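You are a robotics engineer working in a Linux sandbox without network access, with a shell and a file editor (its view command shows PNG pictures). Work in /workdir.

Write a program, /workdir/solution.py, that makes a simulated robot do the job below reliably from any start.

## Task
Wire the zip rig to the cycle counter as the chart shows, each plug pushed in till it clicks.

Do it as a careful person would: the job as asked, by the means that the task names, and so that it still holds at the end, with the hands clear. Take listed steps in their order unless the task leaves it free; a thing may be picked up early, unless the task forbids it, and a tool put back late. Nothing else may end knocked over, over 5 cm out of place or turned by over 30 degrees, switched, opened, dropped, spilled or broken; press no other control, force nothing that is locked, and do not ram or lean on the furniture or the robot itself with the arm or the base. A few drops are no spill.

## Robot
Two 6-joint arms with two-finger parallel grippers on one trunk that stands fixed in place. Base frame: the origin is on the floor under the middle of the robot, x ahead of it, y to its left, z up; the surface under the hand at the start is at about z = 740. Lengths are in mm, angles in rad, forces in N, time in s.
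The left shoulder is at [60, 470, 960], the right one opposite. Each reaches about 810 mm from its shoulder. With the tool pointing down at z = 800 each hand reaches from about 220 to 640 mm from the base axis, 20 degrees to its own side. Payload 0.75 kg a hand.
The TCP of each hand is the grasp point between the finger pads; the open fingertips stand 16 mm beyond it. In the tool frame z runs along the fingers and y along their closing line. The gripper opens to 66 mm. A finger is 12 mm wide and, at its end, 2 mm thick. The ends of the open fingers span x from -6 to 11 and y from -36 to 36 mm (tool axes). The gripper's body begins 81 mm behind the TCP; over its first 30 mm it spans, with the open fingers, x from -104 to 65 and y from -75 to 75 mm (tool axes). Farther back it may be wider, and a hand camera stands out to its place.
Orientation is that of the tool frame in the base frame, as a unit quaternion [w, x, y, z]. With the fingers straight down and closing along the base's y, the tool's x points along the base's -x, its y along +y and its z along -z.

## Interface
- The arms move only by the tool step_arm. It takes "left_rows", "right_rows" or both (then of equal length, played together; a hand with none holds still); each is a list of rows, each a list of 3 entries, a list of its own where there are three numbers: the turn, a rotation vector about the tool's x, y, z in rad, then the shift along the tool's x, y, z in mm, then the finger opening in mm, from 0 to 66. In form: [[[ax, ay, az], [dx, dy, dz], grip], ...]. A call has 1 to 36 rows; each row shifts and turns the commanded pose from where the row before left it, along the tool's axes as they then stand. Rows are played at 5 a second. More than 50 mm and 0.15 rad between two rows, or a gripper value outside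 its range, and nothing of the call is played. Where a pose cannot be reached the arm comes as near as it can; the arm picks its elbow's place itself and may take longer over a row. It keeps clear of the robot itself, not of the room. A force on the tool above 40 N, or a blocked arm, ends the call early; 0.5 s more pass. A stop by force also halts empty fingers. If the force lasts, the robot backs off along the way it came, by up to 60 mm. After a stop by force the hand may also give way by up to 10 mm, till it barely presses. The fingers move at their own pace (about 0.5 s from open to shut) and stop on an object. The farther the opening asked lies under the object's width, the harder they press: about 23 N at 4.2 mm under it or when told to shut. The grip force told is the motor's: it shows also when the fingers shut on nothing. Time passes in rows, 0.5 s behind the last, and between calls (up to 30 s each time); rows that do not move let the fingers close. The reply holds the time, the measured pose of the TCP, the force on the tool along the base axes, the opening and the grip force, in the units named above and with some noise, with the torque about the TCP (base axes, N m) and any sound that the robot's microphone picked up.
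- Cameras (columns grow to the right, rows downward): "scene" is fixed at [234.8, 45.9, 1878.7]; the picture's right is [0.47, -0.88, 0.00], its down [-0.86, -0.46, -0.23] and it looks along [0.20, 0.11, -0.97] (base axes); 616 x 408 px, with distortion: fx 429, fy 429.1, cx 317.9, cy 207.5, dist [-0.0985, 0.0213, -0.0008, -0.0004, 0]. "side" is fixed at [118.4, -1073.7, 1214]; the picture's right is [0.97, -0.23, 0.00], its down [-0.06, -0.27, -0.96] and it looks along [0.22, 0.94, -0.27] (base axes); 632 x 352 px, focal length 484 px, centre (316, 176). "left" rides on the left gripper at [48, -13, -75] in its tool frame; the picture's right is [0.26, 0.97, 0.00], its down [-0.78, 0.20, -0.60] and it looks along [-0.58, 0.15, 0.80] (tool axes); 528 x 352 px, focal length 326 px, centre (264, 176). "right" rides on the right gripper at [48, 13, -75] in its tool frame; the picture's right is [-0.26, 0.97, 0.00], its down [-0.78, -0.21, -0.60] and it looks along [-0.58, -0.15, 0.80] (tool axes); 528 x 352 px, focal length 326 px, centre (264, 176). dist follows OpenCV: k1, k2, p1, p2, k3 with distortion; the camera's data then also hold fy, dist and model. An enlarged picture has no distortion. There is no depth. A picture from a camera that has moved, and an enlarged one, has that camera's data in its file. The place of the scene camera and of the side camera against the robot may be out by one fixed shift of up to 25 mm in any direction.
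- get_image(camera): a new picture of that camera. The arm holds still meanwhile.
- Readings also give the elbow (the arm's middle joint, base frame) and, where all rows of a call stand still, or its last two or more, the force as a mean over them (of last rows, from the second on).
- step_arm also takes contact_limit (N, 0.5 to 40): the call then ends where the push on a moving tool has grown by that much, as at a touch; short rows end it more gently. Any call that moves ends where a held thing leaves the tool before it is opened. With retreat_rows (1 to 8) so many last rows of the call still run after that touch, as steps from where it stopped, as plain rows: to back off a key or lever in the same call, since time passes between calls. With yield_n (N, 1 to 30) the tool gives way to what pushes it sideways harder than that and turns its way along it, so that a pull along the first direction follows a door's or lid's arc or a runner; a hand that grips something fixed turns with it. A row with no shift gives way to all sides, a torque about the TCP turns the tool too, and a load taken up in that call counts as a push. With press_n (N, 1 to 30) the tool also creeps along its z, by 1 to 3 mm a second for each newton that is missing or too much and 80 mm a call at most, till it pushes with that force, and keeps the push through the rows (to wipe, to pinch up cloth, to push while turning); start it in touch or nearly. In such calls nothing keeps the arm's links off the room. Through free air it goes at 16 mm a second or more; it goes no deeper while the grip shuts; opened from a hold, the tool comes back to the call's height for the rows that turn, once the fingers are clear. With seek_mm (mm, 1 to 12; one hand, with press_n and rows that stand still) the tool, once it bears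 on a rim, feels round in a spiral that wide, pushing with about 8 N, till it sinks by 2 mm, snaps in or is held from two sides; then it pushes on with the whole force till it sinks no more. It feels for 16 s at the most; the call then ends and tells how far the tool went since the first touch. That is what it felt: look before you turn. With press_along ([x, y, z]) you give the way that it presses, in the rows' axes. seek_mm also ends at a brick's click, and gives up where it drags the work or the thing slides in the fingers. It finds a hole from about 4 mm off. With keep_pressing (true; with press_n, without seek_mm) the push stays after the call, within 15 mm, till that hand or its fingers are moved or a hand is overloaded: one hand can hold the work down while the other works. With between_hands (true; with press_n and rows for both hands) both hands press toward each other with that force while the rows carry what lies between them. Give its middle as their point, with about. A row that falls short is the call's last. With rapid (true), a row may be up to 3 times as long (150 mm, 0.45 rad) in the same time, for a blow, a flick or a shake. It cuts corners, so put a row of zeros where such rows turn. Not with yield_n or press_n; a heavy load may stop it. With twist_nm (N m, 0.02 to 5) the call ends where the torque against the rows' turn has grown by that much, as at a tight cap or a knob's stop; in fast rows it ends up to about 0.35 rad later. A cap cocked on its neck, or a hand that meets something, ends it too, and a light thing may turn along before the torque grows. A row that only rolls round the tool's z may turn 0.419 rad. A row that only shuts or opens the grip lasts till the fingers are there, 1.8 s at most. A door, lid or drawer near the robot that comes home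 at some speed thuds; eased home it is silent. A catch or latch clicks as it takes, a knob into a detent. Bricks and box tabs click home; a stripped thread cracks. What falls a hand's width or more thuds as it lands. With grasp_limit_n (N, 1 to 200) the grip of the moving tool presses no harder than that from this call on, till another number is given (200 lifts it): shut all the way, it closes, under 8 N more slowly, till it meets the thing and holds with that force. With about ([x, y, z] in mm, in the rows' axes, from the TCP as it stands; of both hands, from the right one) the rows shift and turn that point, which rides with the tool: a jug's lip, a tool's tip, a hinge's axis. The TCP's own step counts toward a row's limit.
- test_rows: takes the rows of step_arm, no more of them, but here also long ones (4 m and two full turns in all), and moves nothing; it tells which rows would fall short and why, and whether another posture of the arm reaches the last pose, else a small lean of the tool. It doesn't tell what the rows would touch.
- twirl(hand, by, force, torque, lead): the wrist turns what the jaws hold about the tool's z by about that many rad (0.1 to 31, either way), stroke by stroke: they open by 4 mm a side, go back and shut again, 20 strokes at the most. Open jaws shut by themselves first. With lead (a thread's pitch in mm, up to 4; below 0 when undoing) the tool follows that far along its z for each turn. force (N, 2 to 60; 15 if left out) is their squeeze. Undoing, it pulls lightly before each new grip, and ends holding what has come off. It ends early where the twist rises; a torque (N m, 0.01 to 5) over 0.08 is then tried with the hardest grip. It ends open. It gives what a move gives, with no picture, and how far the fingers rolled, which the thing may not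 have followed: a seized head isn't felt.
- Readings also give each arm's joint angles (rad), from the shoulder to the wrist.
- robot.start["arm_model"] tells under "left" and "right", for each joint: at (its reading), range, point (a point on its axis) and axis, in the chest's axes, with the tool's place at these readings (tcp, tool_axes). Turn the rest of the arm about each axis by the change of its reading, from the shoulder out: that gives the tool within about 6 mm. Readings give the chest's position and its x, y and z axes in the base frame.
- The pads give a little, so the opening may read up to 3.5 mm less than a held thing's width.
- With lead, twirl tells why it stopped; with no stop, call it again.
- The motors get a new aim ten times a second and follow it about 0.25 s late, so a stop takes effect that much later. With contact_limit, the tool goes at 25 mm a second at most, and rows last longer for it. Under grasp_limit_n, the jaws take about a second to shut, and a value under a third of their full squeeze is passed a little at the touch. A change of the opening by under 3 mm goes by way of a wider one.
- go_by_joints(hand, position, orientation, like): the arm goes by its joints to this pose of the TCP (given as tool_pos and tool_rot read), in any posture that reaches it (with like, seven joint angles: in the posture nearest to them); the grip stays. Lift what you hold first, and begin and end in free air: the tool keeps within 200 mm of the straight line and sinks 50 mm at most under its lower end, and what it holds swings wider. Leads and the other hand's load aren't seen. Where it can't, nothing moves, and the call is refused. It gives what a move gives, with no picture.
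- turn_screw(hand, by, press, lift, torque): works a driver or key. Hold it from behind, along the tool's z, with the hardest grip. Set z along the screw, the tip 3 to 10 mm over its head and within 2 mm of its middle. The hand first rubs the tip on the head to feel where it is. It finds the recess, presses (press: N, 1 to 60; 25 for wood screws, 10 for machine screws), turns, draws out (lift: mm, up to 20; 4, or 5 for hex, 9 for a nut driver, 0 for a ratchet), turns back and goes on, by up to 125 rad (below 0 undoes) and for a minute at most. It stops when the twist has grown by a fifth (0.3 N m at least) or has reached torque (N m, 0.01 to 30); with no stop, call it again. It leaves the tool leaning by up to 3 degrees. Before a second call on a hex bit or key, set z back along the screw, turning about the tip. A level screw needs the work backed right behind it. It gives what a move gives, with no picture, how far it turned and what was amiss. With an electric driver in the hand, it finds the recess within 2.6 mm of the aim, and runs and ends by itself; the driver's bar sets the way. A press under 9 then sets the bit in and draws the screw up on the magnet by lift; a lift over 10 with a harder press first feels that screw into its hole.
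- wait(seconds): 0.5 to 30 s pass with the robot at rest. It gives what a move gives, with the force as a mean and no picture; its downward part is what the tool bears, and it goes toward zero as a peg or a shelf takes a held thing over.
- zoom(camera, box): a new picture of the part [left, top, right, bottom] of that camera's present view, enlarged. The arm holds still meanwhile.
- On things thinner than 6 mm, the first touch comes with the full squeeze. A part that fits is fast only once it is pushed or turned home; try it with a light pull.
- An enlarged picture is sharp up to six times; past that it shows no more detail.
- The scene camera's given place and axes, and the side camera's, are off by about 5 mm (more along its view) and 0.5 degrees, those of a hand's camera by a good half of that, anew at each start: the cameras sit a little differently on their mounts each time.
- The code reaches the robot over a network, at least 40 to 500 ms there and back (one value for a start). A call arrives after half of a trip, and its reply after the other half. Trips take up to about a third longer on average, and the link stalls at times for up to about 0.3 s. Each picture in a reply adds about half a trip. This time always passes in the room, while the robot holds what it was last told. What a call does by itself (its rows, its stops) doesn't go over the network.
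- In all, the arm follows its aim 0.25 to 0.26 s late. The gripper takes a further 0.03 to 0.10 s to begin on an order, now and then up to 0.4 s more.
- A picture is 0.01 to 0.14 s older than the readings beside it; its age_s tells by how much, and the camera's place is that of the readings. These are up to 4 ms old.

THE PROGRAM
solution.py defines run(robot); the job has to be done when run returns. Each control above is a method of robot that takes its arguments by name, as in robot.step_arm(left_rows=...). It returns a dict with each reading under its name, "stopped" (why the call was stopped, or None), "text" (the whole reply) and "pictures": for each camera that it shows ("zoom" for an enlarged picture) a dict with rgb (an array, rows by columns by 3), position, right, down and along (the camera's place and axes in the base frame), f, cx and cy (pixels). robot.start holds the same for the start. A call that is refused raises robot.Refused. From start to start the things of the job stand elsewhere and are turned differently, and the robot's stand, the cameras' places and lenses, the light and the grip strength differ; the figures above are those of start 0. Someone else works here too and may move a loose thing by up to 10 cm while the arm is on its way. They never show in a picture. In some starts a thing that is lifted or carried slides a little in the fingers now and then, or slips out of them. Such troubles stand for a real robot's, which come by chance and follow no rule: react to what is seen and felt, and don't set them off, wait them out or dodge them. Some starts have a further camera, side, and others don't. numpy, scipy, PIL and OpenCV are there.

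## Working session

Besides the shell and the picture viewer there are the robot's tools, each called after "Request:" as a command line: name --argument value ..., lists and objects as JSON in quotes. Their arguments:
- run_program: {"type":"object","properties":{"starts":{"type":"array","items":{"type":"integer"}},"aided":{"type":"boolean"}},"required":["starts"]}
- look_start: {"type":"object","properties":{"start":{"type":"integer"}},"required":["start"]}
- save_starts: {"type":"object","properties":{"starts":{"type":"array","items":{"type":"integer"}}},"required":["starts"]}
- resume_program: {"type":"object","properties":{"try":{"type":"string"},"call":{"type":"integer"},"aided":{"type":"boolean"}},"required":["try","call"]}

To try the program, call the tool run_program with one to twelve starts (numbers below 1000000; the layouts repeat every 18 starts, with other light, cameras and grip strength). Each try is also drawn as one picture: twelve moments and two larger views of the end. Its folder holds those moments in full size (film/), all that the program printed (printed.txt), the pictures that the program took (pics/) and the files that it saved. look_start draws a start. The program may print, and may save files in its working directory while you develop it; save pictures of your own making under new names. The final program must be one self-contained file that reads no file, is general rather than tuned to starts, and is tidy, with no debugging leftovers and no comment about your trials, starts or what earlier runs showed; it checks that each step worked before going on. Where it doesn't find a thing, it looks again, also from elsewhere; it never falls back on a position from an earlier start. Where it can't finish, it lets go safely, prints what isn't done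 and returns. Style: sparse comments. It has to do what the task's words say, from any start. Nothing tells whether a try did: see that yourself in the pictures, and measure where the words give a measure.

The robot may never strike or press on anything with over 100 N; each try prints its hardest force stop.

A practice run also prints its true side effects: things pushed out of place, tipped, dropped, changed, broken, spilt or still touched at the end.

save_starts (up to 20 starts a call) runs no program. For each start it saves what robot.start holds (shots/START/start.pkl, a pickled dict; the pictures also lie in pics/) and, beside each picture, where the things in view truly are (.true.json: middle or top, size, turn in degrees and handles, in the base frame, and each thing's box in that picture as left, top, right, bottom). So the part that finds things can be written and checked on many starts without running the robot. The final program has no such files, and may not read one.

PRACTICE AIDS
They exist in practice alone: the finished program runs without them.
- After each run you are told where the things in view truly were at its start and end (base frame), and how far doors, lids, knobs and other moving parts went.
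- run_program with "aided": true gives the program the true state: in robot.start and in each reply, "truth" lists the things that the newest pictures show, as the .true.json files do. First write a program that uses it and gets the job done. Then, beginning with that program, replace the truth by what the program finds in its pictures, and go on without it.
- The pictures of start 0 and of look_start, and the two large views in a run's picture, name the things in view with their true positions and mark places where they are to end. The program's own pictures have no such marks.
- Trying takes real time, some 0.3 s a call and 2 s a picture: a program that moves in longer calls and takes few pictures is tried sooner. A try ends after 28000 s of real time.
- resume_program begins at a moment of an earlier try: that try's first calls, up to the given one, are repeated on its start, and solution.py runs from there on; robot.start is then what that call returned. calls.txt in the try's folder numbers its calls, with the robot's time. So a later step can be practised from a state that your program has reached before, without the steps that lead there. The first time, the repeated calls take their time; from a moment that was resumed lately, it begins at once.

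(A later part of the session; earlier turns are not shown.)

```bash
cd /workdir && cat src/a_geom.py src/b_arm.py src/c_panel.py
```

```text
"""Wire the zip rig to the cycle counter as the chart shows. Lengths in mm, base frame."""
import copy
import itertools
from contextlib import contextmanager
from dataclasses import dataclass, field

import cv2
import numpy as np
from scipy.ndimage import map_coordinates
from scipy.optimize import least_squares
from scipy.spatial.transform import Rotation

TABLE = 740.0
SOCKET_Z = TABLE + 40
PITCH = 45.0
RING_RADIUS = 9.75
BODY_LENGTH, BODY_WIDTH, PIN_LENGTH, PIN_RADIUS = 30.0, 14.0, 30.0, 3.2
REST_Z = TABLE + BODY_WIDTH / 2
TIP = BODY_LENGTH / 2 + PIN_LENGTH
X, Y, Z = np.eye(3)


class Trouble(Exception):
    pass


def turn(vector):
    return cv2.Rodrigues(np.asarray(vector, float))[0]


def turn_vector(R):
    return Rotation.from_matrix(R).as_rotvec()


def unit(v):
    return v / np.linalg.norm(v, axis=-1, keepdims=True)


def angle_about(axis, a, b):
    return np.arctan2(axis @ np.cross(a, b), a @ b - (a @ axis) * (b @ axis))


def heading(degrees):
    return turn(Z * np.radians(degrees))


def attitude(yaw, tilt=0.0, roll=0.0):
    """Tool axes for a level plug that points along yaw, with the wrist tilted back over its cable."""
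    return heading(yaw) @ turn(X * np.radians(roll)) @ turn(-Y * np.radians(tilt)) @ np.diag([-1.0, 1, -1])


class Arm:
    """One arm in true coordinates: joint offsets, sag and friction are taken out here."""

    JOINTS = [0, 1, 3, 4, 5, 6]
    STIFFNESS = np.array([65, 400, 340, 16, 56, 16]) * 1e3
    PLAY = np.array([4, 3, 2.9, 2, 1.5, 3.5]) * 1e-3
    DRAG = np.array([0.4, 0.4, 0.4, 0, 0, 0])

    def __init__(self, robot, name):
        self.robot, self.name = robot, name
        self.side = 1 if name == "left" else -1
        model, chest = robot.start["arm_model"][name], np.round(robot.start["chest position"])
        self.zero = np.array(model["at"])[self.JOINTS]
        self.limits = np.array(model["range"])[self.JOINTS]
        self.axes = unit(np.array(model["axis"])[self.JOINTS])
        self.points = np.array(model["point"])[self.JOINTS] + chest
        self.tcp = np.array(model["tcp"]) + chest
        self.tool = Rotation.from_matrix(np.array(model["tool_axes"]).T).as_matrix()
        self.errors = np.zeros(12)  # joint offsets, the camera's shift, the camera's turn
        self.read(robot.start)
        self.first_view = View(self, robot.start["pictures"][name])
        self.eye, self.eye_axes = self.first_view.eye, self.first_view.eye_axes
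        self.command, self.opening, self.in_step = self.q.copy(), 66.0, False
        self.trim, self.sense, self.clicks = np.zeros(6), np.zeros(6), 0

    def fk(self, q):
        R, t, axes, points = np.eye(3), np.zeros(3), [], []
        for axis, point, angle in zip(self.axes, self.points, q - self.zero):
            axes.append(R @ axis)
            points.append(t + R @ point)
            R = R @ turn(axis * angle)
            t = points[-1] - R @ point
        p, axes = t + R @ self.tcp, np.array(axes)
        return p, R @ self.tool, np.vstack([np.cross(axes, p - points).T, axes.T])

    def ik(self, p, R):
        """Joint readings that put the tool truly at this pose; out of reach, the elbow is straight."""
        a, (shoulder, elbow, wrist) = self.axes, self.points[[1, 2, 4]]
        spin = R @ self.tool.T
        aim = p - spin @ (self.tcp - wrist) - shoulder
        d = np.zeros(6)
        d[0] = angle_about(a[0], wrist - shoulder, aim)
        upper, fore = elbow - shoulder, wrist - elbow
        cosine = (aim @ aim - upper @ upper - fore @ fore) / 2 / np.linalg.norm(upper) / np.linalg.norm(fore)
        d[2] = np.arccos(np.clip(cosine, -1, 1)) - angle_about(a[2], upper, fore)
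        d[1] = angle_about(a[1], upper + turn(a[2] * d[2]) @ fore, turn(-a[0] * d[0]) @ aim)
        rest = (turn(a[0] * d[0]) @ turn(a[1] * d[1]) @ turn(a[2] * d[2])).T @ spin
        d[4] = np.arccos(np.clip(-a[3] @ rest @ -a[5], -1, 1)) - angle_about(a[4], a[3], a[5])
        d[3] = angle_about(a[3], turn(a[4] * d[4]) @ a[5], rest @ a[5])
        d[5] = angle_about(a[5], a[4], (turn(a[3] * d[3]) @ turn(a[4] * d[4])).T @ rest @ a[4])
        return (self.zero + d - self.errors[:6] + np.pi) % (2 * np.pi) - np.pi

    def at_ease(self, q, spare=1.0):
        """Away from the joints' ends, the straight elbow and the straight wrist."""
        margin = spare * np.array([0.1, 0.06, 0.55, 0.1, 0.08, 0.08])
        return q[4] > 0.25 * spare and all(q > self.limits[:, 0] + margin) and all(q < self.limits[:, 1] - margin)

    def reaches(self, p, R):
        return self.at_ease(self.ik(p, R))

    def pose(self, q=None):
        return self.fk((self.q if q is None else q) + self.errors[:6])[:2]

    def read(self, reply):
        """The joint readings are coarse, so the finer tool pose is merged in."""
        q = np.array(reply[self.name + "_joint angles"])[self.JOINTS]
        p, R, J = self.fk(q)
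        seen = Rotation.from_quat(np.roll(reply[self.name + "_tool_rot"], -1)).as_matrix()
        miss = np.r_[reply[self.name + "_tool_pos"] - p, turn_vector(seen @ R.T)]
        weight = np.repeat([12.0, 1200.0], 3)
        system = np.vstack([J * weight[:, None], np.eye(6) * 1200])
        self.q = q + np.linalg.lstsq(system, np.r_[miss * weight, np.zeros(6)], rcond=None)[0]
        self.width = reply[self.name + "_width"]
        self.force = np.array(reply[self.name + "_ft_force"])

    def sag(self, q, sense=0, bend=0):
        """How far the command must lead the joints: for gravity, for a further bend, and for friction in this sense."""
        p, R, _ = self.fk(q)
        radius = np.hypot(*(p - 200 * R[:, 2] - self.points[1])[:2])
        load = np.array([0, -0.047 * radius, -9, 0, 0, 0]) * 1e-3 + bend
        return load + sense * (self.PLAY + self.DRAG * abs(load))

    def lag(self, q, bend=0):
        return self.sag(q, self.sense, bend) + self.trim

    def give(self, q, point, force):
        """How far the joints bend under this force at this point."""
        p, _, J = self.fk(q + self.errors[:6])
        return J.T @ np.r_[force, np.cross(point - p, force)] / self.STIFFNESS

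    def line(self, start, goal, step):
        """Joint waypoints: the tool goes straight and turns the way the joints would."""
        (a, Ra), (b, Rb) = self.pose(start), self.pose(goal)
        n = max(np.linalg.norm(b - a) / step, abs(goal - start).max() / 0.09,
                np.linalg.norm(turn_vector(Ra.T @ Rb)) / 0.09)
        shares = np.linspace(0, 1, int(n) + 2)[1:-1]
        if n > 2:
            shares = np.r_[shares, (shares[-1] + 2) / 3]
        turns = [self.pose(start + s * (goal - start))[1] for s in shares]
        return [self.ik(a + s * (b - a), R) for s, R in zip(shares, turns)] + [goal]

    def rows(self, commands):
        rows, last = [], self.command
        for command in commands:
            parts = 1
            while True:
                poses = [self.fk(q)[:2] for q in np.linspace(last, command, parts + 1)]
                steps = [(turn_vector(Ra.T @ Rb), Ra.T @ (b - a)) for (a, Ra), (b, Rb) in zip(poses, poses[1:])]
                if all(np.linalg.norm(w) < 0.14 and np.linalg.norm(d) < 48 for w, d in steps):
                    break
                parts += 1
            rows += [[w.tolist(), d.tolist(), self.opening] for w, d in steps]
            last = command
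        return rows

    def play(self, commands):
        rows, self.command = self.rows(commands), commands[-1]
        for i in range(0, len(rows), 36):
            reply = self.robot.step_arm(**{self.name + "_rows": rows[i:i + 36]})
            self.read(reply)
            self.clicks += "snap" in reply["text"] or "click" in reply["text"]
            if reply["stopped"] or "out of reach" in reply["text"]:
                self.command = self.q + (0 if reply["stopped"] else self.lag(self.q))
                self.in_step = False
                raise Trouble(reply["stopped"] or f"the {self.name} hand fell short of its aim")

    def swing(self, goal):
        """Goes by the joints through free air. Rows are relative, and this makes the commanded pose known again."""
        self.sense = np.where(abs(goal - self.q) > 0.02, np.sign(goal - self.q), self.sense)
        self.trim[:] = 0
        command = goal + self.lag(goal)
        p, R, _ = self.fk(command)
        quaternion = np.roll(Rotation.from_matrix(R).as_quat(), 1)
        self.in_step = False
        reply = self.robot.go_by_joints(hand=self.name, position=p.tolist(), orientation=quaternion.tolist(),
                                        like=np.insert(goal, 2, 0).tolist())
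        self.read(reply)
        note("swing", self.name, self.q - goal, reply["stopped"], reply["time_s"])  # DBG
        if reply["stopped"] or abs(self.q - goal).max() > 0.15:
            self.command = self.q.copy()
            raise Trouble(reply["stopped"] or f"the {self.name} arm didn't get there")
        self.command, self.in_step = command, True

    def crook(self):
        """A straight elbow may fold the wrong way and stick at its stop, unless it is first bent on its own."""
        if self.q[2] < 0.15:
            self.swing(self.q)
        if self.q[2] < 0.5:
            self.swing(np.r_[self.q[:2], 0.6, self.q[3:]])

    def allows(self, path):
        """Whether the robot would follow this path without meeting itself."""
        rows, (p, R, _) = [], self.fk(self.command)
        for q in path[::-1][::1 + len(path) // 36][::-1]:
            a, Ra, _ = self.fk(q + self.lag(q))
            rows.append([turn_vector(R.T @ Ra).tolist(), (R.T @ (a - p)).tolist(), self.opening])
            p, R = a, Ra
        try:
            return "fall short" not in self.robot.test_rows(**{self.name + "_rows": rows})["text"]
        except self.robot.Refused:
            return False

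    def follow(self, path, learn=True):
        commands, last = [], self.q
        for q in path:
            self.sense = np.where(abs(q - last) > 1.2e-3, np.sign(q - last), self.sense)
            commands.append(q + self.lag(q))
            last = q
        self.play(commands)
        if learn:
            self.trim = np.clip(self.trim + 0.8 * np.clip(last - self.q, -0.012, 0.012), -0.04, 0.04)

    def move(self, p, R, step=35, within=None, tries=4):
        goal = self.ik(np.asarray(p, float), R)
        for _ in range(tries if within else 1):
            self.follow(self.line(self.q, goal, step))
            if within and np.linalg.norm(self.pose()[0] - p) < within:
                break

    def grip(self, opening):
        if opening != self.opening:
            self.opening = float(opening)
            self.play([self.command] * 3)

    def view(self):
        return View(self, self.robot.get_image(camera=self.name)["pictures"][self.name])

    def close_view(self, points):
        """An enlarged picture round these points."""
        whole = copy.copy(self.first_view)
        whole.q = self.q
        whole.locate(self.errors)
        pixels, size = whole.project(points), np.array(whole.rgb.shape[1::-1])
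        half = size * np.clip(((np.ptp(pixels, axis=0) + 50) / size).max(), 0.3, 1) / 2
        middle = np.clip((pixels.min(axis=0) + pixels.max(axis=0)) / 2, half, size - half)
        box = [int(v) for v in np.r_[middle - half, middle + half]]
        return View(self, self.robot.zoom(camera=self.name, box=box)["pictures"]["zoom"])

    def viewpoint(self, target, distance, yaw, pitch, roll=0, aside=(-0.3, -0.11)):
        """The tool pose from which a row along y at the target shows level, and aside from the fingers."""
        sight = heading(yaw) @ turn(Y * np.radians(pitch)) @ X
        up = unit(np.cross(sight, Y))
        camera = np.column_stack([np.cross(up, sight), up, sight]) @ turn(Z * np.radians(roll))
        R = camera @ turn([aside[0], aside[1] * self.side, 0]) @ self.eye_axes.T
        return target - distance * sight - R @ self.eye, R


class View:
    """A picture of a hand camera."""

    def __init__(self, arm, picture):
        self.arm, self.q, self.rgb = arm, arm.q.copy(), picture["rgb"]
        self.f, self.centre = picture["f"], np.array([picture["cx"], picture["cy"]]) - 0.5
        p, R, _ = arm.fk(self.q)
        self.eye = R.T @ (picture["position"] - p)
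        self.eye_axes = R.T @ np.column_stack([picture[k] for k in ("right", "down", "along")])
        self.locate(arm.errors)

    def locate(self, errors):
        self.tcp, self.tool, _ = self.arm.fk(self.q + errors[:6])
        self.position = self.tcp + self.tool @ (self.eye + errors[6:9])
        self.axes = self.tool @ turn(errors[9:]) @ self.eye_axes

    def project(self, points):
        v = (np.asarray(points) - self.position) @ self.axes
        return self.f * v[..., :2] / np.maximum(v[..., 2:], 1) + self.centre

    def ray(self, pixels):
        v = (np.asarray(pixels) - self.centre) / self.f
        return np.concatenate([v, np.ones_like(v[..., :1])], -1) @ self.axes.T

    def on_level(self, pixels, z):
        ray = self.ray(pixels)
        return self.position + ray * (z - self.position[2]) / np.minimum(ray[..., 2:], -1e-3)

    def scale(self, point):
        return self.f / ((point - self.position) @ self.axes[:, 2])


def find_rings(view):
    """Pale rings with a dark hole, as rows of column, row and diameter."""
    grey = cv2.GaussianBlur(cv2.resize(view.rgb[..., 0], None, fx=2, fy=2, interpolation=cv2.INTER_CUBIC), (0, 0), 1)
    hits = []
    for level in (28, 35, 45, 58, 72, 90, 110, 130, 155):
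        contours, tree = cv2.findContours(np.uint8(grey > level), cv2.RETR_CCOMP, cv2.CHAIN_APPROX_NONE)
        for hole, links in zip(contours, tree[0] if contours else ()):
            rim = contours[links[3]]
            if links[3] < 0 or len(hole) < 8 or not 25 < len(rim) < 900:
                continue
            (centre, size, angle), (middle, bore, _) = cv2.fitEllipse(rim), cv2.fitEllipse(hole)
            local = (rim[:, 0] - centre) @ heading(angle)[:2, :2] / size * 2
            if (np.std(np.linalg.norm(local, axis=1)) < 0.04 and 0.25 ** 2 < np.prod(bore) / np.prod(size) < 0.52 ** 2
                    and np.hypot(*np.subtract(centre, middle)) < 0.08 * max(size)):
                hits.append([centre[0] / 2 - 0.25, centre[1] / 2 - 0.25, max(size) / 2])
    hits, rings = np.reshape(hits, (-1, 3)), []
    while len(hits):
        same = np.linalg.norm(hits[:, :2] - hits[0, :2], axis=1) < 3
        rings.append(np.median(hits[same], axis=0))
        hits = hits[~same]
    return np.reshape(rings, (-1, 3))


def find_socket_rows(view):
    """Each full row of five sockets in the view: its pixels from left to right, and roughly its middle."""
    rings = find_rings(view)
    places = view.position + view.ray(rings[:, :2]) * view.f * 2 * RING_RADIUS / rings[:, 2:]
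    for a, b in itertools.permutations(range(len(rings)), 2):
        span = places[a] - places[b]
        if abs(span[1] - 4 * PITCH) > 45 or np.linalg.norm(span) > 6 * PITCH:
            continue
        expected = view.project(np.linspace(places[a], places[b], 5))
        gaps = np.linalg.norm(expected[:, None] - rings[:, :2], axis=2) / rings[:, 2]
        if gaps.min(axis=1).max() < 0.45:
            row = gaps.argmin(axis=1)
            yield rings[row, :2], places[row].mean(axis=0)


@dataclass(eq=False)
class Panel:
    """The front of a box. Its yaw points into the box."""

    x: float
    y: float
    yaw: float = 0.0

    @property
    def middle(self):
        return np.array([self.x, self.y, SOCKET_Z])

    @property
    def axes(self):
        return heading(self.yaw)

    @property
    def sockets(self):
        return self.middle + np.outer(PITCH * np.arange(2, -3, -1), self.axes[:, 1])

    def depth(self, points):
        """How deep points lie in the box, or in what stands on it; negative outside."""
        x, y, z = np.moveaxis((points - self.middle) @ self.axes, -1, 0)
        return np.max([np.min([x - back, 122 - abs(y), top - z], axis=0) for back, top in ((0, 42), (22, 72))], axis=0)


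class Survey:
    """Fits the panels' places and both arms' errors to every sighting of the sockets."""

    SPREAD = np.repeat([0.05, 2.5, 0.005], [6, 3, 3])

    def __init__(self, arms):
        self.arms, self.panels, self.sightings = arms, [], []

    def add(self, view):
        rows = list(find_socket_rows(view))
        for pixels, middle in rows:
            known = [p for p in self.panels if abs(p.y - middle[1]) < 130]
            if not known:
                known = [Panel(*middle[:2])]
                self.panels += known
            self.sightings.append((view, known[0], pixels))
        if rows:
            self.fit()

    def misses(self, values):
        for arm, errors in zip(self.arms, values[:24].reshape(2, 12)):
            arm.errors = errors * self.SPREAD
        for panel, place in zip(self.panels, values[24:].reshape(-1, 3)):
            panel.x, panel.y, panel.yaw = place
        misses = [values[:24], values[26::3] / 10]
        for view, panel, pixels in self.sightings:
            view.locate(view.arm.errors)
            misses.append((view.project(panel.sockets) - pixels).ravel() / 0.4)
        return np.concatenate(misses)

    def fit(self):
        start = np.r_[np.ravel([arm.errors / self.SPREAD for arm in self.arms]),
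                      np.ravel([(p.x, p.y, p.yaw) for p in self.panels])]
        rough = least_squares(self.misses, start, x_scale="jac", max_nfev=8)
        self.misses(least_squares(self.misses, rough.x, x_scale="jac", loss="soft_l1", f_scale=2, max_nfev=8).x)

    def count(self, arm, panel=None):
        return sum(view.arm is arm and panel in (None, seen) for view, seen, _ in self.sightings)
```

```bash
cd /workdir && cat src/d_plug.py src/e_chart.py src/g_room.py
```

```text
HUES = {"red": (-40, 10), "orange": (15, 33), "yellow": (38, 80), "green": (110, 170), "white": None}


def ramp(value, low, high):
    return np.clip((value - low) / (high - low), 0, 1)


def off_colour(hue, colour):
    """How many degrees a hue lies outside the colour's range; negative inside."""
    low, high = HUES[colour]
    return abs((hue - (low + high) / 2 + 180) % 360 - 180) - (high - low) / 2


def likeness(view, colour):
    """For each pixel, from 0 to 1, how well it passes for the lead of this colour."""
    rgb = cv2.GaussianBlur(np.float32(view.rgb), (0, 0), 0.7)
    hue, saturation, value = cv2.split(cv2.cvtColor(rgb, cv2.COLOR_RGB2HSV))
    if HUES[colour] is None:
        bluish = abs(hue - 210) < 50
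        return ramp(saturation, 0.3 + 0.1 * bluish, 0.18 + 0.08 * bluish) * ramp(rgb.min(axis=2), 50, 85)
    return ramp(off_colour(hue, colour), 3.5, 0) * ramp(saturation, 0.2, 0.42) * ramp(value, 25, 50)


def other_leads(masks, colour):
    others = np.max([mask for other, mask in masks.items() if other != colour], axis=0)
    return cv2.morphologyEx(others * (masks[colour] < others), cv2.MORPH_OPEN, np.ones((3, 3)))


def bare_table(view):
    hue, saturation, value = cv2.split(cv2.cvtColor(np.float32(view.rgb), cv2.COLOR_RGB2HSV))
    return np.float32((abs(hue - 206) < 18) & (saturation > 0.3) & (value > 70))


def hoops(*sections):
    angles = np.linspace(0, 2 * np.pi, 48, endpoint=False)
    return np.array([[x, r * np.cos(a), r * np.sin(a)] for x, r in sections for a in angles])


def rounded_box(half, radius):
    ways = unit(np.array(list(itertools.product((0.0, 1.0), repeat=3))[1:]))
    return np.array([(np.array(half) - radius + radius * way) * signs
                     for way in ways for signs in itertools.product((-1, 1), repeat=3)])


BODY = rounded_box([14.85, 6.85, 6.85], 2.65)
BOOT = hoops((-14.85, 4.4), (-24.75, 3.0))
PIN = hoops((15, PIN_RADIUS), (TIP, PIN_RADIUS))
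CORD = hoops((-25, 2.0), (-33, 3.5))
RING = hoops((0, RING_RADIUS))


def sample(image, pixels):
    return cv2.remap(image, np.float32(pixels), None, cv2.INTER_LINEAR, borderMode=cv2.BORDER_REPLICATE)


def in_picture(view, pixels, margin=2):
    return np.all((pixels > margin) & (pixels < np.array(view.rgb.shape[1::-1]) - 1 - margin), axis=-1)


def silhouette(view, centre, axes, solids, covers):
    """Points about a millimetre apart on the outline of some convex solids, and their outward normals."""
    hulls = []
    for solid in solids + covers:
        pixels = view.project(centre + solid @ axes.T)
        order = cv2.convexHull(np.float32(pixels), returnPoints=False)[:, 0]
        order = np.r_[order, order[0]]
        sides = np.diff(pixels[order], axis=0)
        hulls.append((solid[order], pixels[order], unit(sides[:, ::-1] * [1, -1]), np.linalg.norm(sides, axis=1)))
    scale, points, normals = view.scale(centre), [], []
    for hull in hulls[:len(solids)]:
        corners, _, outward, lengths = hull
        run = np.r_[0, np.cumsum(lengths)]
        marks = np.arange(0, run[-1], scale)
        on = np.column_stack([np.interp(marks, run, corners[:, k]) for k in range(3)])
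        pixels = view.project(centre + on @ axes.T)
        free = in_picture(view, pixels)
        for other in hulls:
            if other is not hull:
                free &= ((pixels[:, None] - other[1][:-1]) * other[2]).sum(axis=2).max(axis=1) > 0.5 * scale
        points.append(on[free])
        normals.append(outward[np.searchsorted(run, marks[free], side="right") - 1])
    return np.concatenate(points), np.concatenate(normals)


def find_edges(view, mask, pixels, normals, reach, gap, depth):
    """Along each normal, the sharpest step out of the mask, and how clear it is."""
    steps = np.arange(-reach, reach + 0.1, 0.25)
    line = pixels[:, None] + steps[:, None] * normals[:, None]
    rgb, out = np.float32(view.rgb), normals[:, None]
    slope = np.linalg.norm(sample(rgb, line + 0.7 * out) - sample(rgb, line - 0.7 * out), axis=2)
    within = np.max([sample(mask, line - k * gap * out) for k in range(1, depth + 1)], axis=0)
    clear = within * (1 - sample(mask, line + gap * out))
    best = (slope * clear * np.exp(-0.7 * (steps / reach) ** 2)).argmax(axis=1)
    each = np.arange(len(pixels))
    contrast = slope / (np.linalg.norm(sample(rgb, line), axis=2) + 20)
    return line[each, best], (clear * ramp(contrast, 0.04, 0.14))[each, best]


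def fit_outline(view, mask, centre, axes, spread, solids, covers, reaches):
    """Moves a model till its outline lies on the mask's edges. Also gives the share that does."""
    def placed(change):
        return centre + axes @ change[:3], axes @ turn(change[3:])

    def misses(change):
        p, R = placed(change)
        return ((view.project(p + points @ R.T) - edges) * normals).sum(axis=1)

    change, scale = np.zeros(6), view.scale(centre)
    noise = max(0.5, 0.12 * scale)
    for reach in reaches:
        p, R = placed(change)
        points, normals = silhouette(view, p, R, solids, covers)
        if len(points) < 20:
            return centre, axes, 0.0
        edges, clear = find_edges(view, mask, view.project(p + points @ R.T), normals,
                                  max(2, reach * scale), max(1.5, 0.4 * scale), int(np.clip(1.6 * scale, 1, 6)))
        for _ in range(4):
            miss = misses(change)
            slopes = np.column_stack([(misses(change + 1e-4 * way) - miss) / 1e-4 for way in np.eye(6)])
            weight = clear / (1 + (miss / max(noise, 0.3 * reach * scale)) ** 2) / noise ** 2 / 4
            change -= np.linalg.solve(slopes.T * weight @ slopes + np.diag(1 / spread ** 2),
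                                      slopes.T * weight @ miss + change / spread ** 2)
    fit_outline.last = edges, clear, misses(change)  # DBG
    return *placed(change), np.mean((clear > 0.4) & (abs(misses(change)) < 2.5 * noise))


@dataclass(eq=False)
class Plug:
    """The middle of a plug's body, and its axes with x along the pin."""

    colour: str
    centre: np.ndarray
    axes: np.ndarray
    score: float = 0.0

    @property
    def yaw(self):
        return np.degrees(np.arctan2(self.axes[1, 0], self.axes[0, 0]))

    @property
    def on_edge(self):
        return abs(self.axes[2, 1:]).min() > 0.25


LOG = []  # DBG
LYING = np.array([8, 8, 1, 0.05, 0.05, 0.3])  # how freely a fit may shift and turn the plug
HELD = np.array([5, 1, 5, 0.03, 0.2, 0.03])


def fit_plug(view, mask, guess, spread, reaches):
    return Plug(guess.colour, *fit_outline(view, mask, guess.centre, guess.axes, spread,
                                           [BODY, BOOT], [PIN, CORD], reaches))


def seen_share(view, mask, plug, points):
    pixels = view.project(plug.centre + np.atleast_3d(points) @ plug.axes.T)
    return sample(mask, pixels) * in_picture(view, pixels)


def patch(xs, ys):
    return np.array([[[x, y, 0.0] for x in xs] for y in ys])


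def right_way_round(view, mask, bare, plug):
    """Above 0 if the cord trails behind the plug, its boot has the body's colour, and its pin has not."""
    fan = np.array([[r * heading(a)[:, 0] for a in np.linspace(-1, 1, 21) * 0.55 * r] for r in range(20, 75, 5)])
    behind, ahead = (seen_share(view, mask, plug, way * fan).max(axis=1).mean() for way in (-1, 1))
    body, *ends = (sample(np.float32(view.rgb), view.project(plug.centre + patch(xs, (-2, 0, 2)) @ plug.axes.T))
                   for xs in (range(-8, 9, 2), range(-24, -16), range(17, 25)))
    shade = np.median(body, axis=(0, 1))
    brightness = np.linalg.norm(shade) + 1
    boot, pin = (ramp(np.linalg.norm(end - shade, axis=2) / brightness, 0.4, 0.2).mean() for end in ends)
    no_pin = seen_share(view, bare, plug, patch(range(18, 43, 2), (-1, 0, 1))).mean()
    return boot - pin + 0.5 * (behind - ahead - no_pin)


def on_open_table(view, panels, point):
    low = view.position + np.linspace(0.6, 1, 20)[:, None] * (point - view.position)
    return 150 < point[0] < 680 and abs(point[1]) < 720 and not any(p.depth(low).max() > 0 for p in panels)


def find_plugs(view, colour, panels, least):
    """The plugs of this colour that lie on the table: places where the lead is thick, tried both ways round."""
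    mask, bare, lit, plugs = likeness(view, colour), bare_table(view), np.float32(view.rgb.max(axis=2) > 55), []
    bridged = cv2.morphologyEx(mask, cv2.MORPH_CLOSE, cv2.getStructuringElement(cv2.MORPH_ELLIPSE, (9, 9)))
    mask = np.maximum(mask, bridged * (1 - bare))
    thickness = cv2.distanceTransform(np.uint8(mask > 0.5), cv2.DIST_L2, 5)
    pixels = np.dstack(np.meshgrid(np.arange(mask.shape[1]), np.arange(mask.shape[0])))
    places = view.on_level(pixels, REST_Z)
    distance = (places - view.position) @ view.axes[:, 2]
    thickness *= distance / view.f * (distance < 600)
    for _ in range(12):
        peak = np.unravel_index(thickness.argmax(), mask.shape)
        if thickness[peak] < 4.5:
            break
        near = np.linalg.norm(places - places[peak], axis=2) < max(30, 2.5 * thickness[peak])
        core = places[near & (thickness > 0.65 * thickness[peak])]
        wide, thickness[near] = thickness[peak] > 14, 0
        if wide or len(core) < 6 or not on_open_table(view, panels, core.mean(axis=0)):
            continue
        long = np.linalg.eigh(np.cov(core[:, :2].T))[1][:, 1]
        fits = [fit_plug(view, mask, Plug(colour, core.mean(axis=0), heading(yaw)), LYING, (6, 4, 2.5, 1.5, 1))
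                for yaw in np.degrees(np.arctan2(long[1], long[0])) + np.array([0, 180])]
        ways = {plug: right_way_round(view, mask, bare, plug) for plug in fits}
        best = max(fits, key=lambda plug: plug.score + 0.5 * ways[plug])
        filled = seen_share(view, mask, best, patch(range(-22, 12, 2), (-2, 0, 2))).mean()
        flanked = seen_share(view, bare, best, patch(range(-24, 30, 2), (-17, -13, 13, 17))).mean()
        in_box = max(panel.depth(best.centre + TIP * best.axes[:, 0]) for panel in panels) > 8
        best.score *= seen_share(view, lit, best, patch(range(-60, 61, 4), (0,))).mean()
        LOG.append((best, filled, flanked, ways[best]))  # DBG
        if best.score > least and ways[best] > least - 0.3 and filled > 0.7 and flanked > 0.4 and not in_box:
            plugs.append(best)
    return plugs


def fit_held(view, guess, on_edge):
    """A plug between the fingers, which may have slid or tipped from the guess. Its roll about the pin is ignored."""
    mask, fits = likeness(view, guess.colour), []
    roll, spread = turn(X * on_edge * np.pi / 4), HELD + 0.2 * on_edge * np.eye(6)[3]
    for shift, pitch in itertools.product(((0, 0, 0), (7, 0, 0), (-7, 0, 0), (0, 0, -6)), (0, 0.3, -0.3)):
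        start = Plug(guess.colour, guess.centre + guess.axes @ shift, guess.axes @ turn(Y * pitch) @ roll)
        fit = fit_plug(view, mask, start, spread, (5, 3, 2, 1, 0.6, 0.6))
        fit.axes = fit.axes @ turn(X * angle_about(X, Y, fit.axes.T @ guess.axes[:, 1]))
        left_out = seen_share(view, mask, fit, patch((17, 18, 19), (-5, -4, 4, 5)) + 6 * Z).mean()
        fit.score -= 0.4 * left_out + (np.linalg.norm(fit.centre - guess.centre) / 35) ** 2
        fits.append(fit)
    return max(fits, key=lambda fit: fit.score)


def pin_covered(view, plug):
    """How much of a coloured lead shows across the pin. The pin's own reflections end at its sides."""
    leads = np.max([likeness(view, colour) for colour in HUES if HUES[colour]], axis=0)
    left, middle, right = seen_share(view, leads, plug, patch(range(26, 48), (5.5, 0, -5.5)) + 2 * Z).mean(axis=1)
    return min(middle, max(left, right))


def ring_offset(view, mouth, axes, plug):
    """How far, along its panel, a socket's pale ring lies from where it is expected; zero if it isn't clear."""
    red = np.float32(view.rgb[..., 0])
    around = mouth + patch(range(-13, 14), range(-13, 14))[..., ::-1] @ axes.T
    dark, pale = np.percentile(sample(red, view.project(around)), [25, 85])
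    covers = [(plug.centre + solid @ plug.axes.T - mouth) @ axes for solid in (PIN, BODY)]
    seen, _, score = fit_outline(view, ramp((red - dark) / (pale - dark + 1), 0.35, 0.65), mouth, axes,
                                 np.array([0.05, 3, 3, 1e-3, 1e-3, 1e-3]), [RING], covers, (3, 2, 1, 0.6))
    return (seen - mouth) * (score > 0.2)


def face_on(view, origin, axes, across, low, high):
    """The picture of a plane as if seen squarely and upright, with two pixels to the millimetre."""
    ys, zs = np.meshgrid(np.arange(across, -across, -0.5), np.arange(high, low, -0.5))
    pixels = view.project(origin + np.dstack([0 * ys, ys, zs]) @ axes.T)
    return sample(np.float32(view.rgb), pixels) * in_picture(view, pixels)[..., None]


def lettering(picture):
    """Pale writing on a dark ground, brought to one size, as a vector for comparing."""
    grey = picture.min(axis=2)
    dark, pale = np.percentile(grey, [25, 97])
    ink = np.float32(ramp((grey - dark) / (pale - dark + 1), 0.3, 0.8)) + 1e-6
    m = cv2.moments(ink)
    xs, ys = (m[mean] / m["m00"] + np.sqrt(m[spread] / m["m00"]) * np.linspace(-2, 2, n)
              for mean, spread, n in (("m10", "mu20", 80), ("m01", "mu02", 20)))
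    word = cv2.GaussianBlur(sample(ink, np.dstack(np.meshgrid(xs, ys))), (0, 0), 1)
    word -= word.mean(axis=1, keepdims=True)
    return word.ravel() / (np.linalg.norm(word) + 1e-6)


def socket_labels(survey):
    """What is written over each socket, as seen in all its sightings."""
    return unit(np.array([np.mean([lettering(face_on(view, mouth, panel.axes, PITCH / 2, 12, 36))
                                   for view, seen, _ in survey.sightings if seen is panel], axis=0)
                          for panel in survey.panels for mouth in panel.sockets]))


TAGS = [(x, 20 + 69 * row, width, 54) for x, width in ((20, 97), (520, 210)) for row in range(5)]


def find_table(sheet):
    """The part of the sheet with the chart's ten dark tags, drawn so that they lie at TAGS; or None."""
    form = np.ones((370, 750), np.float32)
    for x, y, w, h in TAGS:
        form[y + 6:y + h - 6, 255:400] = 0.5
        form[y:y + h, x:x + w] = 0
    value = sheet.max(axis=2)
    value /= cv2.blur(cv2.dilate(value, np.ones((75, 75))), (75, 75)) + 20
    value = cv2.morphologyEx(value, cv2.MORPH_OPEN, np.ones((3, 35)))  # wipes the lettering
    finds = []
    for scale in 1.03 ** np.arange(-7, 6):
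        scores = cv2.matchTemplate(value, cv2.resize(form, None, fx=scale, fy=scale), cv2.TM_CCOEFF_NORMED)
        _, score, _, (x, y) = cv2.minMaxLoc(scores)
        finds.append((score, [[scale, 0, x], [0, scale, y], [0, 0, 1]]))
    try:
        score, warp = cv2.findTransformECC(form, value, np.float32(max(finds)[1]), cv2.MOTION_HOMOGRAPHY,
                                           (cv2.TERM_CRITERIA_COUNT, 30, 0), None, 9)
    except cv2.error:
        return None
    find_table.last = max(finds), score  # DBG
    return cv2.warpPerspective(sheet, warp, form.shape[::-1], flags=cv2.WARP_INVERSE_MAP | cv2.INTER_LINEAR)


def line_colour(table, row):
    """The colour of the line that joins a row's two tags, judged against the paper beside it."""
    (x, y, w, h), end = TAGS[row], TAGS[row + 5][0]
    ink, paper = (np.median(table[y + drop, x + w:end], axis=0) for drop in (h // 2, h + 4))
    hue, saturation, _ = cv2.cvtColor(np.float32([[ink / (paper + 1)]]), cv2.COLOR_RGB2HSV)[0, 0]
    if saturation < 0.25:
        return "white"
    return min((c for c in HUES if HUES[c]), key=lambda c: off_colour(hue, c))


def read_chart(view, panels, labels):
    """The colour of the lead for each socket, from matching the chart's tags to the sockets' labels; or None."""
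    foot = (panels[0].middle + panels[1].middle) / 2 + 130 * panels[0].axes[:, 0]
    table = find_table(face_on(view, foot, panels[0].axes @ turn(0.14 * Y), 330, 0, 380))
    if table is None:
        return None
    colours = [line_colour(table, row) for row in range(5)]
    match = labels @ np.transpose([lettering(table[y + 5:y + h - 5, x + 7:x + w - 7]) for x, y, w, h in TAGS])
    best = match.argmax(axis=1)
    second, first = np.sort(match, axis=1)[:, -2:].T
    read_chart.last = table, colours, match  # DBG
    sound = len(set(colours)) == 5 and len(set(best)) == 10 and len(set(best[:5] // 5)) == 1
    return [colours[tag % 5] for tag in best] if sound and first.min() > 0.6 and (first - second).min() > 0.1 else None


@dataclass(eq=False)
class Socket:
    panel: Panel
    index: int
    side: int
    colour: str
    seated: bool = False
    doubtful: bool = False
    roll: float = 0.0
    push: "Push" = None
    tries: int = 0
    failures: list = field(default_factory=list)

    @property
    def mouth(self):
        return self.panel.sockets[self.index]

    @property
    def axis(self):
        return self.panel.axes[:, 0]

    def plug_at(self, depth, roll=0.0):
        """A plug in line with the socket, its pin so deep in it."""
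        return Plug(self.colour, self.mouth + (depth - TIP) * self.axis, self.panel.axes @ turn(X * np.radians(roll)))

    def depth(self, plug):
        return (plug.centre - self.mouth) @ self.axis + TIP

    def winding(self, plug):
        """How far a plug must turn to point into the socket without looping its lead, which trails inward."""
        return self.side * ((self.side * plug.yaw + 135) % 360 - 135)

    def find_plug(self, view):
        """The plug that sticks in the socket, or None."""
        mask, spread = likeness(view, self.colour), np.array([6, 1.5, 1.5, 0.3, 0.05, 0.05])
        fits = [fit_plug(view, mask, self.plug_at(depth, self.roll + roll), spread, (5, 3, 2, 1, 0.6))
                for depth in (30, 22, 14) for roll in (0, 45)]
        note("   in socket", self.colour, ["%.2f/%.1f" % (f.score, self.depth(f)) for f in fits])  # DBG
        fits = [fit for fit in fits if fit.score > 0.55 and self.depth(fit) > 10 and fit.axes[:, 0] @ self.axis > 0.99
                and np.linalg.norm(np.cross(fit.centre - self.mouth, self.axis)) < 4.5]
        return max(fits, key=lambda fit: fit.score, default=None)


@dataclass(frozen=True)
class Part:
    """A place along a plug to take it by: how thick it is there, and how wide the fingers open for it."""

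    at: float
    width: float
    opening: float

    @property
    def flanks(self):
        """The table beside it that the closing fingers sweep."""
        ys = np.arange(max(self.width / 2, 5.5), self.opening / 2 + 3)
        return patch(self.at + np.arange(-9, 10, 2), np.r_[ys, -ys])


BY_BODY, BY_BOOT, BY_PIN = Part(0, BODY_WIDTH, 23), Part(-29, 6, 12.5), Part(32, 2 * PIN_RADIUS, 12.5)


def block(*spans):
    return list(itertools.product(*(np.linspace(low, high, 2 + int((high - low) / 35)) for low, high in spans)))


HAND = np.array(block((-28, 28), (-75, 75), (-110, -75)) + block((35, 66), (-25, 25), (-105, -68))
                + block((-104, -55), (-35, 35), (-135, -85)) + block((-35, 35), (-35, 35), (-230, -110)))
STAND_FRONT, STAND_TOP = 178.0, 839.0


def fingers(opening):
    return np.array([[x, sign * (opening / 2 + y), 16 - 58 * t] for t in np.linspace(0, 1, 7) for sign in (-1, 1)
                     for x in (-6 - 24 * t, 8 + 22 * t) for y in (0, 2 + 26 * t)])


def gap_to_stand(arm, p, R, opening):
    """How far the hand, where the robot reckons it to be, stays off the robot's own stand."""
    q = arm.ik(p, R)
    p, R, _ = arm.fk(q + arm.sag(q))
    x, _, z = (p + np.r_[HAND, fingers(opening)] @ R.T).T
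    return np.maximum(x - STAND_FRONT, 2 * (z - STAND_TOP)).min()


def tool_pose(plug, hold):
    """Where the tool is when the plug, held like this, lies there. A hold is a plug in the tool's frame."""
    R = plug.axes @ hold.axes.T
    return plug.centre - R @ hold.centre, R


def hold_for(colour, tilt=30, lean=0, part=BY_BODY, yaw=0):
    """The hold that a plug on the table gets from fingers whose tips just clear the table."""
    R = attitude(yaw, tilt, lean)
    along = (BODY_WIDTH / 2 - 1 + (fingers(part.width) @ R[2]).min() - R[2, 0]) / R[2, 2]
    return Plug(colour, np.array([1, 0, along]) - part.at * R[0], R.T)


def squared(hold):
    """The pads turn a plug till its sides lie flat on them."""
    along = unit(hold.axes[:, 0] * [1, 0, 1])
    return Plug(hold.colour, hold.centre, np.column_stack([along, Y, np.cross(along, Y)]))


def in_room(hold, p, R):
    return Plug(hold.colour, p + R @ hold.centre, R @ hold.axes, hold.score)


def in_tool(plug, p, R):
    return Plug(plug.colour, R.T @ (plug.centre - p), R.T @ plug.axes, plug.score)


def levelled(plug):
    return Plug(plug.colour, np.r_[plug.centre[:2], np.clip(plug.centre[2], REST_Z, REST_Z + 8)], heading(plug.yaw))


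class Room:
    """What is known of the table: the boxes, their sockets, the loose plugs and the bare places."""

    CELLS = np.dstack([*np.mgrid[190:650:2, -700:700:2], np.full((230, 700), TABLE + 3)])

    def __init__(self, panels):
        self.panels, self.sockets, self.loose = panels, [], []
        self.clutter = np.ones(self.CELLS.shape[:2])
        self.others = {colour: np.zeros_like(self.clutter) for colour in HUES}

    def clearance(self, p, R, opening, hold=None):
        """The least gap between the hand, with what it holds, and anything that stands on the table."""
        body = p + HAND @ R.T
        points = [body, p + fingers(opening) @ R.T]
        if hold:
            points.append(p + (hold.centre + np.outer([-20, 0, 15, 30, TIP], hold.axes[:, 0])) @ R.T)
        points = np.concatenate(points)
        gaps = [body[:, 2].min() - TABLE - 12] + [-panel.depth(points).max() for panel in self.panels]
        gaps += [panel.x + 105 - points[:, 0].max() for panel in self.panels]
        for socket in self.sockets:
            if socket.seated:
                gaps.append((abs(points - socket.mouth + 30 * socket.axis) - [30, 7, 7]).max(axis=1).min())
        return min(gaps)

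    def open_sockets(self, colour=None):
        return [s for s in self.sockets if not s.seated and colour in (None, s.colour)]

    def plugs(self, colour):
        return [plug for plug in self.loose if plug.colour == colour]

    def forget(self, plug):
        self.loose = [p for p in self.loose if p.colour != plug.colour or np.linalg.norm(p.centre - plug.centre) > 30]

    def note(self, view, least):
        lit, masks = np.float32(view.rgb.max(axis=2) > 55), {colour: likeness(view, colour) for colour in HUES}
        middle = patch(range(-12, 13, 3), (-5, 0, 5))
        for colour in {socket.colour for socket in self.open_sockets()}:
            for plug in self.plugs(colour):
                if (seen_share(view, lit, plug, middle).min() > 0.5
                        and seen_share(view, masks[colour], plug, middle).mean() < 0.45):
                    self.forget(plug)
            for plug in find_plugs(view, colour, self.panels, least):
                same = [p for p in self.plugs(colour) if np.linalg.norm(p.centre - plug.centre) < 8]
                if all(plug.score > p.score - 0.15 for p in same):
                    self.forget(plug)
                    self.loose.append(plug)
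        pixels = view.project(self.CELLS)
        shown = in_picture(view, pixels) & (sample(cv2.erode(lit, np.ones((5, 5))), pixels) > 0.9)
        self.clutter[shown] = 1 - sample(bare_table(view), pixels)[shown]
        for colour, layer in self.others.items():
            layer[shown] = sample(other_leads(masks, colour), pixels)[shown]

    def share(self, layer, plug, points):
        """How much of a layer of the map lies at these points round a plug."""
        cells = (plug.centre + points @ plug.axes.T - self.CELLS[0, 0]).reshape(-1, 3)[:, :2] / 2
        return map_coordinates(layer, cells.T, order=1).mean()

    def crowding(self, plug, part):
        """How much of other leads lies where the fingers would land on it or take it along."""
        flanks = plug.centre + part.flanks @ plug.axes.T
        plug_beside = any((abs((flanks - other.centre) @ other.axes) < [18, 10, 20]).all(axis=2).any()
                          for other in self.loose if other.colour != plug.colour)
        return max(0, self.share(self.others[plug.colour], plug, part.flanks) - 0.03) + 0.08 * plug_beside

    def overlaid(self, plug):
        """Whether another lead lies across the plug's front half, so that it would be lifted along."""
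        return all(self.share(self.others[plug.colour], plug, patch(range(10, 52, 2), (y,))) > 0.06 for y in (-11, 11))
```

```bash
cd /workdir && cat src/h_push.py src/i_plan.py
```

```text
class Push:
    """Guides a held plug along a socket's axis. The arm is soft, so the command leads by what the push bends it."""

    STAND_OFF = -24.0
    ENTERED = 6.0
    MOST = 20.0
    LEASH = 92.0  # a command much farther ahead of the tool counts as a blocked arm

    def __init__(self, arm, hold, socket, offset):
        self.arm, self.hold, self.socket = arm, hold, socket
        self.offset = offset + [0, 0.6 * arm.side, -0.2]  # a push bends the arm inward

    def pose(self, depth):
        p, R = tool_pose(self.socket.plug_at(depth, self.socket.roll), self.hold)
        return p + self.offset, R

    @property
    def depth(self):
        return self.socket.depth(in_room(self.hold, *self.arm.pose()))

    def face(self, way):
        """Sets the arm's friction for going in (1), staying (0) or coming out (-1)."""
        self.arm.sense = way * np.sign(self.arm.ik(*self.pose(20)) - self.arm.ik(*self.pose(10)))

    def step(self, depth, force, rows=2):
        arm = self.arm
        q = arm.ik(*self.pose(depth))
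        command = q + arm.lag(q, arm.give(q, self.socket.mouth, force * self.socket.axis))
        lead = np.linalg.norm(arm.fk(command)[0] - arm.fk(arm.q)[0])
        command[0] = arm.q[0] + (command[0] - arm.q[0]) * self.LEASH / max(lead, self.LEASH)
        arm.play(np.linspace(arm.command, command, rows + 1)[1:])
        p, R = self.pose(self.depth)  # DBG
        note("  aim %.1f f %.0f -> %.1f" % (depth, force, self.depth), "off", arm.pose()[0] - p, np.degrees(turn_vector(arm.pose()[1] @ R.T)), "F", arm.force, "w", arm.width, "lead %.0f" % lead)  # DBG

    def advance(self, by, force):
        """A step along the axis that steers against sideways drift. Tells how far the plug went."""
        before = self.depth
        self.arm.trim += 0.4 * (self.arm.ik(*self.pose(before)) - self.arm.q)
        self.step(before + by, force)
        return abs(self.depth - before)

    def ease(self):
        self.face(0)
        self.step(self.depth, 0, 4)

    def line_up(self):
        self.arm.move(*self.pose(-12), step=5, within=0.7, tries=2)
        self.arm.move(*self.pose(-3), step=3, within=0.5, tries=3)
        note("  ready", self.arm.pose()[0] - self.pose(-3)[0], self.arm.force, self.arm.q)  # DBG

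    def enter(self):
        """Gets the pin past the rim. Tells whether it is in."""
        trim = self.arm.trim.copy()
        self.step(max(5, self.depth), 0, 4)
        for force in range(0, 13, 2):
            if self.depth < self.ENTERED:
                self.advance(3, force)
        self.arm.trim = trim
        return self.depth >= self.ENTERED

    def thrust(self):
        """Pushes a little harder whenever the plug sticks, till it clicks or the arm can do no more."""
        arm, clicks, force = self.arm, self.arm.clicks, 2.0
        self.face(1)
        for _ in range(24 if self.enter() else 0):
            by = 3 if self.depth < 28 else 2
            gain = self.advance(by, force)
            hard = force >= self.MOST or np.linalg.norm(arm.force) > 33
            if arm.clicks > clicks or self.depth > PIN_LENGTH + 6 or hard and gain < 0.3:
                break
            if gain < by - 1 and not hard:
                force += 2
        if arm.clicks > clicks and self.depth < PIN_LENGTH + 0.5:
            self.step(PIN_LENGTH + 0.5, force)
        self.ease()

    def drive(self):
        """Thrusts as long as that gains ground. Tells whether the plug clicked."""
        arm, clicks = self.arm, self.arm.clicks
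        for _ in range(6):
            before = self.depth
            try:
                self.thrust()
            except Trouble as trouble:
                print(f"{self.socket.colour} plug: {trouble}")
                self.face(0)
            if arm.clicks > clicks or arm.width < 2 or not max(12, before + 0.3) < self.depth < PIN_LENGTH + 6:
                break
        return arm.clicks > clicks

    def withdraw(self):
        force = 0.0
        self.face(-1)
        for _ in range(24):
            if self.depth < self.ENTERED:
                return self.arm.move(*self.pose(self.STAND_OFF), step=5)
            stuck = self.advance(-3, -force) < 2
            if stuck and np.linalg.norm(self.arm.force) > 33:
                break
            force = np.clip(force + (2 if stuck else -2), 0, self.MOST)
        self.ease()
        raise Trouble("it sticks in the socket")


BACK_OFF = 36.0
TILTS = 30, 22, 38


@dataclass(eq=False)
class Grip:
    """A way to take a plug. Unless it is direct, the plug is only moved to a better place."""

    arm: Arm
    part: Part
    hold: Plug
    direct: bool
    cost: float


class Planner:
    def __init__(self, arms, room):
        self.arms, self.room = arms, room

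    def route(self, arm, p, R, hold=None, then=()):
        """A way to this pose over whatever stands on the table, or None."""
        a, Ra = arm.pose()
        least = min(4, self.room.clearance(a, Ra, arm.opening, hold) - 1)
        drawn_in = min([panel.x for panel in self.room.panels], default=500) - 120
        for height, far in itertools.product((815, 860, 930), (1000, drawn_in)):
            up, over = (np.maximum(v, [-1000, -1000, height]) for v in (a, p))
            leave, arrive = (np.r_[np.clip(v[0], 280, far) if v[2] < 900 else v[0], v[1:]] for v in (up, over))
            path = [arm.q]
            for via in ((up, Ra), (leave, Ra), (arrive, R), (over, R), (p, R)):
                goal = arm.ik(*via)
                if abs(goal - path[-1]).max() > 2e-3:
                    path += arm.line(path[-1], goal, 25 if hold else 40)
            free = all(arm.at_ease(q, 0.4) and self.room.clearance(*arm.pose(q), arm.opening, hold) > least
                       for q in path[1:])
            if free and arm.allows(path + [arm.ik(*pose) for pose in then]):
                return path[1:] or path
        return None

    def push_cost(self, arm, hold, socket, roll, spare=1.0):
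        """How awkward it is for this hand to push the plug home, rolled so about its pin; infinite if it can't."""
        poses = [tool_pose(socket.plug_at(depth, roll), hold) for depth in (Push.STAND_OFF, PIN_LENGTH + 2 * spare)]
        joints = [arm.ik(*pose) for pose in poses]
        if not all(arm.at_ease(q, spare) and abs(q[3]) < 1.6 - 0.3 * spare
                   and self.room.clearance(*pose, 20) > 4 * spare - 3 for q, pose in zip(joints, poses)):
            return np.inf
        bend = arm.give(joints[1], socket.mouth, socket.axis)
        across = max(0, -arm.side * socket.mouth[1])
        return abs(roll) / 25 + 150 * np.linalg.norm(bend) + across / 30 + max(0, 1 - joints[1][2])

    def best_push(self, arm, hold, socket, spare=1.0):
        """The least cost, and its roll."""
        return min((self.push_cost(arm, hold, socket, roll, spare), roll)
                   for roll in -arm.side * np.array([-10, 0, 10, 18, 25, 30, 35]))

    def pushers(self, socket):
        """The costs of the hands and tilts that suit this socket. After failures, less will do."""
        costs = {(arm, tilt): self.best_push(arm, hold_for(socket.colour, tilt), socket)[0]
                 for arm in self.arms for tilt in TILTS}
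        return {way: cost for way, cost in costs.items() if cost < min(costs.values()) + 2 + len(socket.failures) / 2}

    def turns_well(self, arm, hold, socket, plug, goal):
        """Whether the wrist, carrying the plug to the goal, turns it the way that doesn't loop its lead."""
        halfway = np.mean([arm.ik(*tool_pose(place, hold)) for place in (plug, goal)], axis=0)
        meant = heading((socket.winding(plug) + socket.winding(goal)) / 2)
        return in_room(hold, *arm.pose(halfway)).axes[:, 0] @ meant[:, 0] > 0

    def grips(self, plug, socket):
        """The ways to take this plug, best first."""
        kinds = [(BY_BODY, tilt, lean, 0) for tilt in TILTS for lean in (0, 8, 15)]
        kinds += [(BY_BODY, tilt, lean, yaw) for tilt in (10, 0, -10) for lean in (0, 8, 15, 18) for yaw in (0, 180)]
        if plug.score > 0.6:  # the width between the fingers doesn't tell these parts from a cable
            kinds += itertools.product((BY_BOOT, BY_PIN), (0, 15), (0, 12, 18, 24, 30), (0,))
        kinds += [(part, tilt, -lean, yaw) for part, tilt, lean, yaw in kinds if lean]
        pushes, grips = self.pushers(socket), []
        for arm, (part, tilt, lean, yaw) in itertools.product(self.arms, kinds):
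            hold = hold_for(plug.colour, tilt, lean, part, yaw)
            p, R = tool_pose(levelled(plug), hold)
            gap = gap_to_stand(arm, p, R, part.opening)
            if (gap > -2 and arm.reaches(p, R) and arm.reaches(p - BACK_OFF * R[:, 2], R)
                    and self.room.clearance(p, R, part.opening) > 4):
                push = pushes.get((arm, tilt), np.inf)
                if push < np.inf and not self.turns_well(arm, hold, socket, levelled(plug), socket.plug_at(0)):
                    push = np.inf
                cost = min(push + abs(tilt - 30) / 30, 8 + abs(tilt) / 15 + yaw / 90 + 2 * (part is not BY_BODY))
                cost += abs(lean) / 5 + max(0, 8 - gap) + 150 * self.room.crowding(plug, part)
                cost += sum(3 * (old.part is part) + 3 * np.allclose(old.hold.axes, hold.axes)
                            for old in socket.failures if old)
                grips.append(Grip(arm, part, hold, push < np.inf, cost))
        return sorted(grips, key=lambda grip: grip.cost)

    def free_spot(self, arm, plug, hold, socket):
        """A bare place where this hand can lay the plug, and from which it can be plugged in; or None."""
        takers = [(other, hold_for(plug.colour, tilt)) for other, tilt in self.pushers(socket)]
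        anchors = [s.mouth for s in self.room.sockets if s.seated and s.colour == plug.colour]
        axes = heading(socket.side * np.clip(socket.side * socket.winding(plug), 40, 75))
        under = patch(range(-40, 51, 5), range(-21, 22, 3))
        spots = [Plug(plug.colour, np.array([x, y, REST_Z]), axes, score=0.7)
                 for x in np.arange(285, socket.panel.x - 110, 6)
                 for y in plug.centre[1] + np.arange(-420, 421, 30) if abs(y) < 630]
        spots.sort(key=lambda spot: 3000 * self.room.share(self.room.clutter, spot, under)
                   + np.linalg.norm(spot.centre - plug.centre)
                   + sum(5 * max(0, np.linalg.norm(spot.centre - anchor) - 520) for anchor in anchors))

        def taken_from(spot, taker, usual):
            p, R = tool_pose(spot, usual)
            return (all(taker.reaches(p - taker.side * slack * Y, R) for slack in (0, 40))
                    and self.turns_well(taker, usual, socket, spot, socket.plug_at(0)))

        for spot in spots:
            p, R = tool_pose(spot, hold)
            if (arm.reaches(p, R) and arm.reaches(p + 70 * Z, R) and self.turns_well(arm, hold, socket, plug, spot)
                    and any(taken_from(spot, *taker) for taker in takers)):
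                return spot
        return None

    def pairs(self):
        """Each loose plug with its socket. A lead's left end goes to the left box."""
        middle = np.mean([panel.y for panel in self.room.panels])
        for socket in self.room.open_sockets():
            ends = self.room.open_sockets(socket.colour)
            plugs = sorted(self.room.plugs(socket.colour), key=lambda plug: -plug.score)[:len(ends)]
            plugs.sort(key=lambda plug: -plug.centre[1])
            if len(plugs) == len(ends):
                yield plugs[ends.index(socket)], socket
            elif plugs and (plugs[0].centre[1] > middle) == (socket is ends[0]):
                yield plugs[0], socket

    def buries(self, plug, socket):
        """How many loose plugs of other leads this lead may come to lie on, once it hangs from this socket."""
        ys = [s.mouth[1] for s in self.room.sockets if s.colour == plug.colour and (s.seated or s is socket)]
        front = plug.centre[0] - 130 if len(ys) == 1 else 0
        spans = [other.centre[1] + other.axes[1, 0] * np.array([-25, TIP]) for other in self.room.loose
                 if other.colour != plug.colour and other.centre[0] > front]
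        return sum(span.max() > min(ys) - 30 and span.min() < max(ys) + 30 for span in spans)

    def choose(self, arm):
        """The next plug and its socket. Those near the boxes go first, so that no lead is drawn over a loose plug."""
        def cost(pair):
            plug, socket = pair
            other_end = min(p.centre[0] for p in self.room.plugs(plug.colour))
            at_edge = other_end < min(245, plug.centre[0])  # moving this end might shove the other off the table
            return (100 * len(socket.failures) + 150 * (socket.side != arm.side) + 350 * at_edge - plug.centre[0]
                    + 400 * self.buries(plug, socket) + 4500 * self.room.crowding(plug, BY_BODY))

        return min((pair for pair in self.pairs() if pair[1].tries < 10), key=cost, default=None)
```

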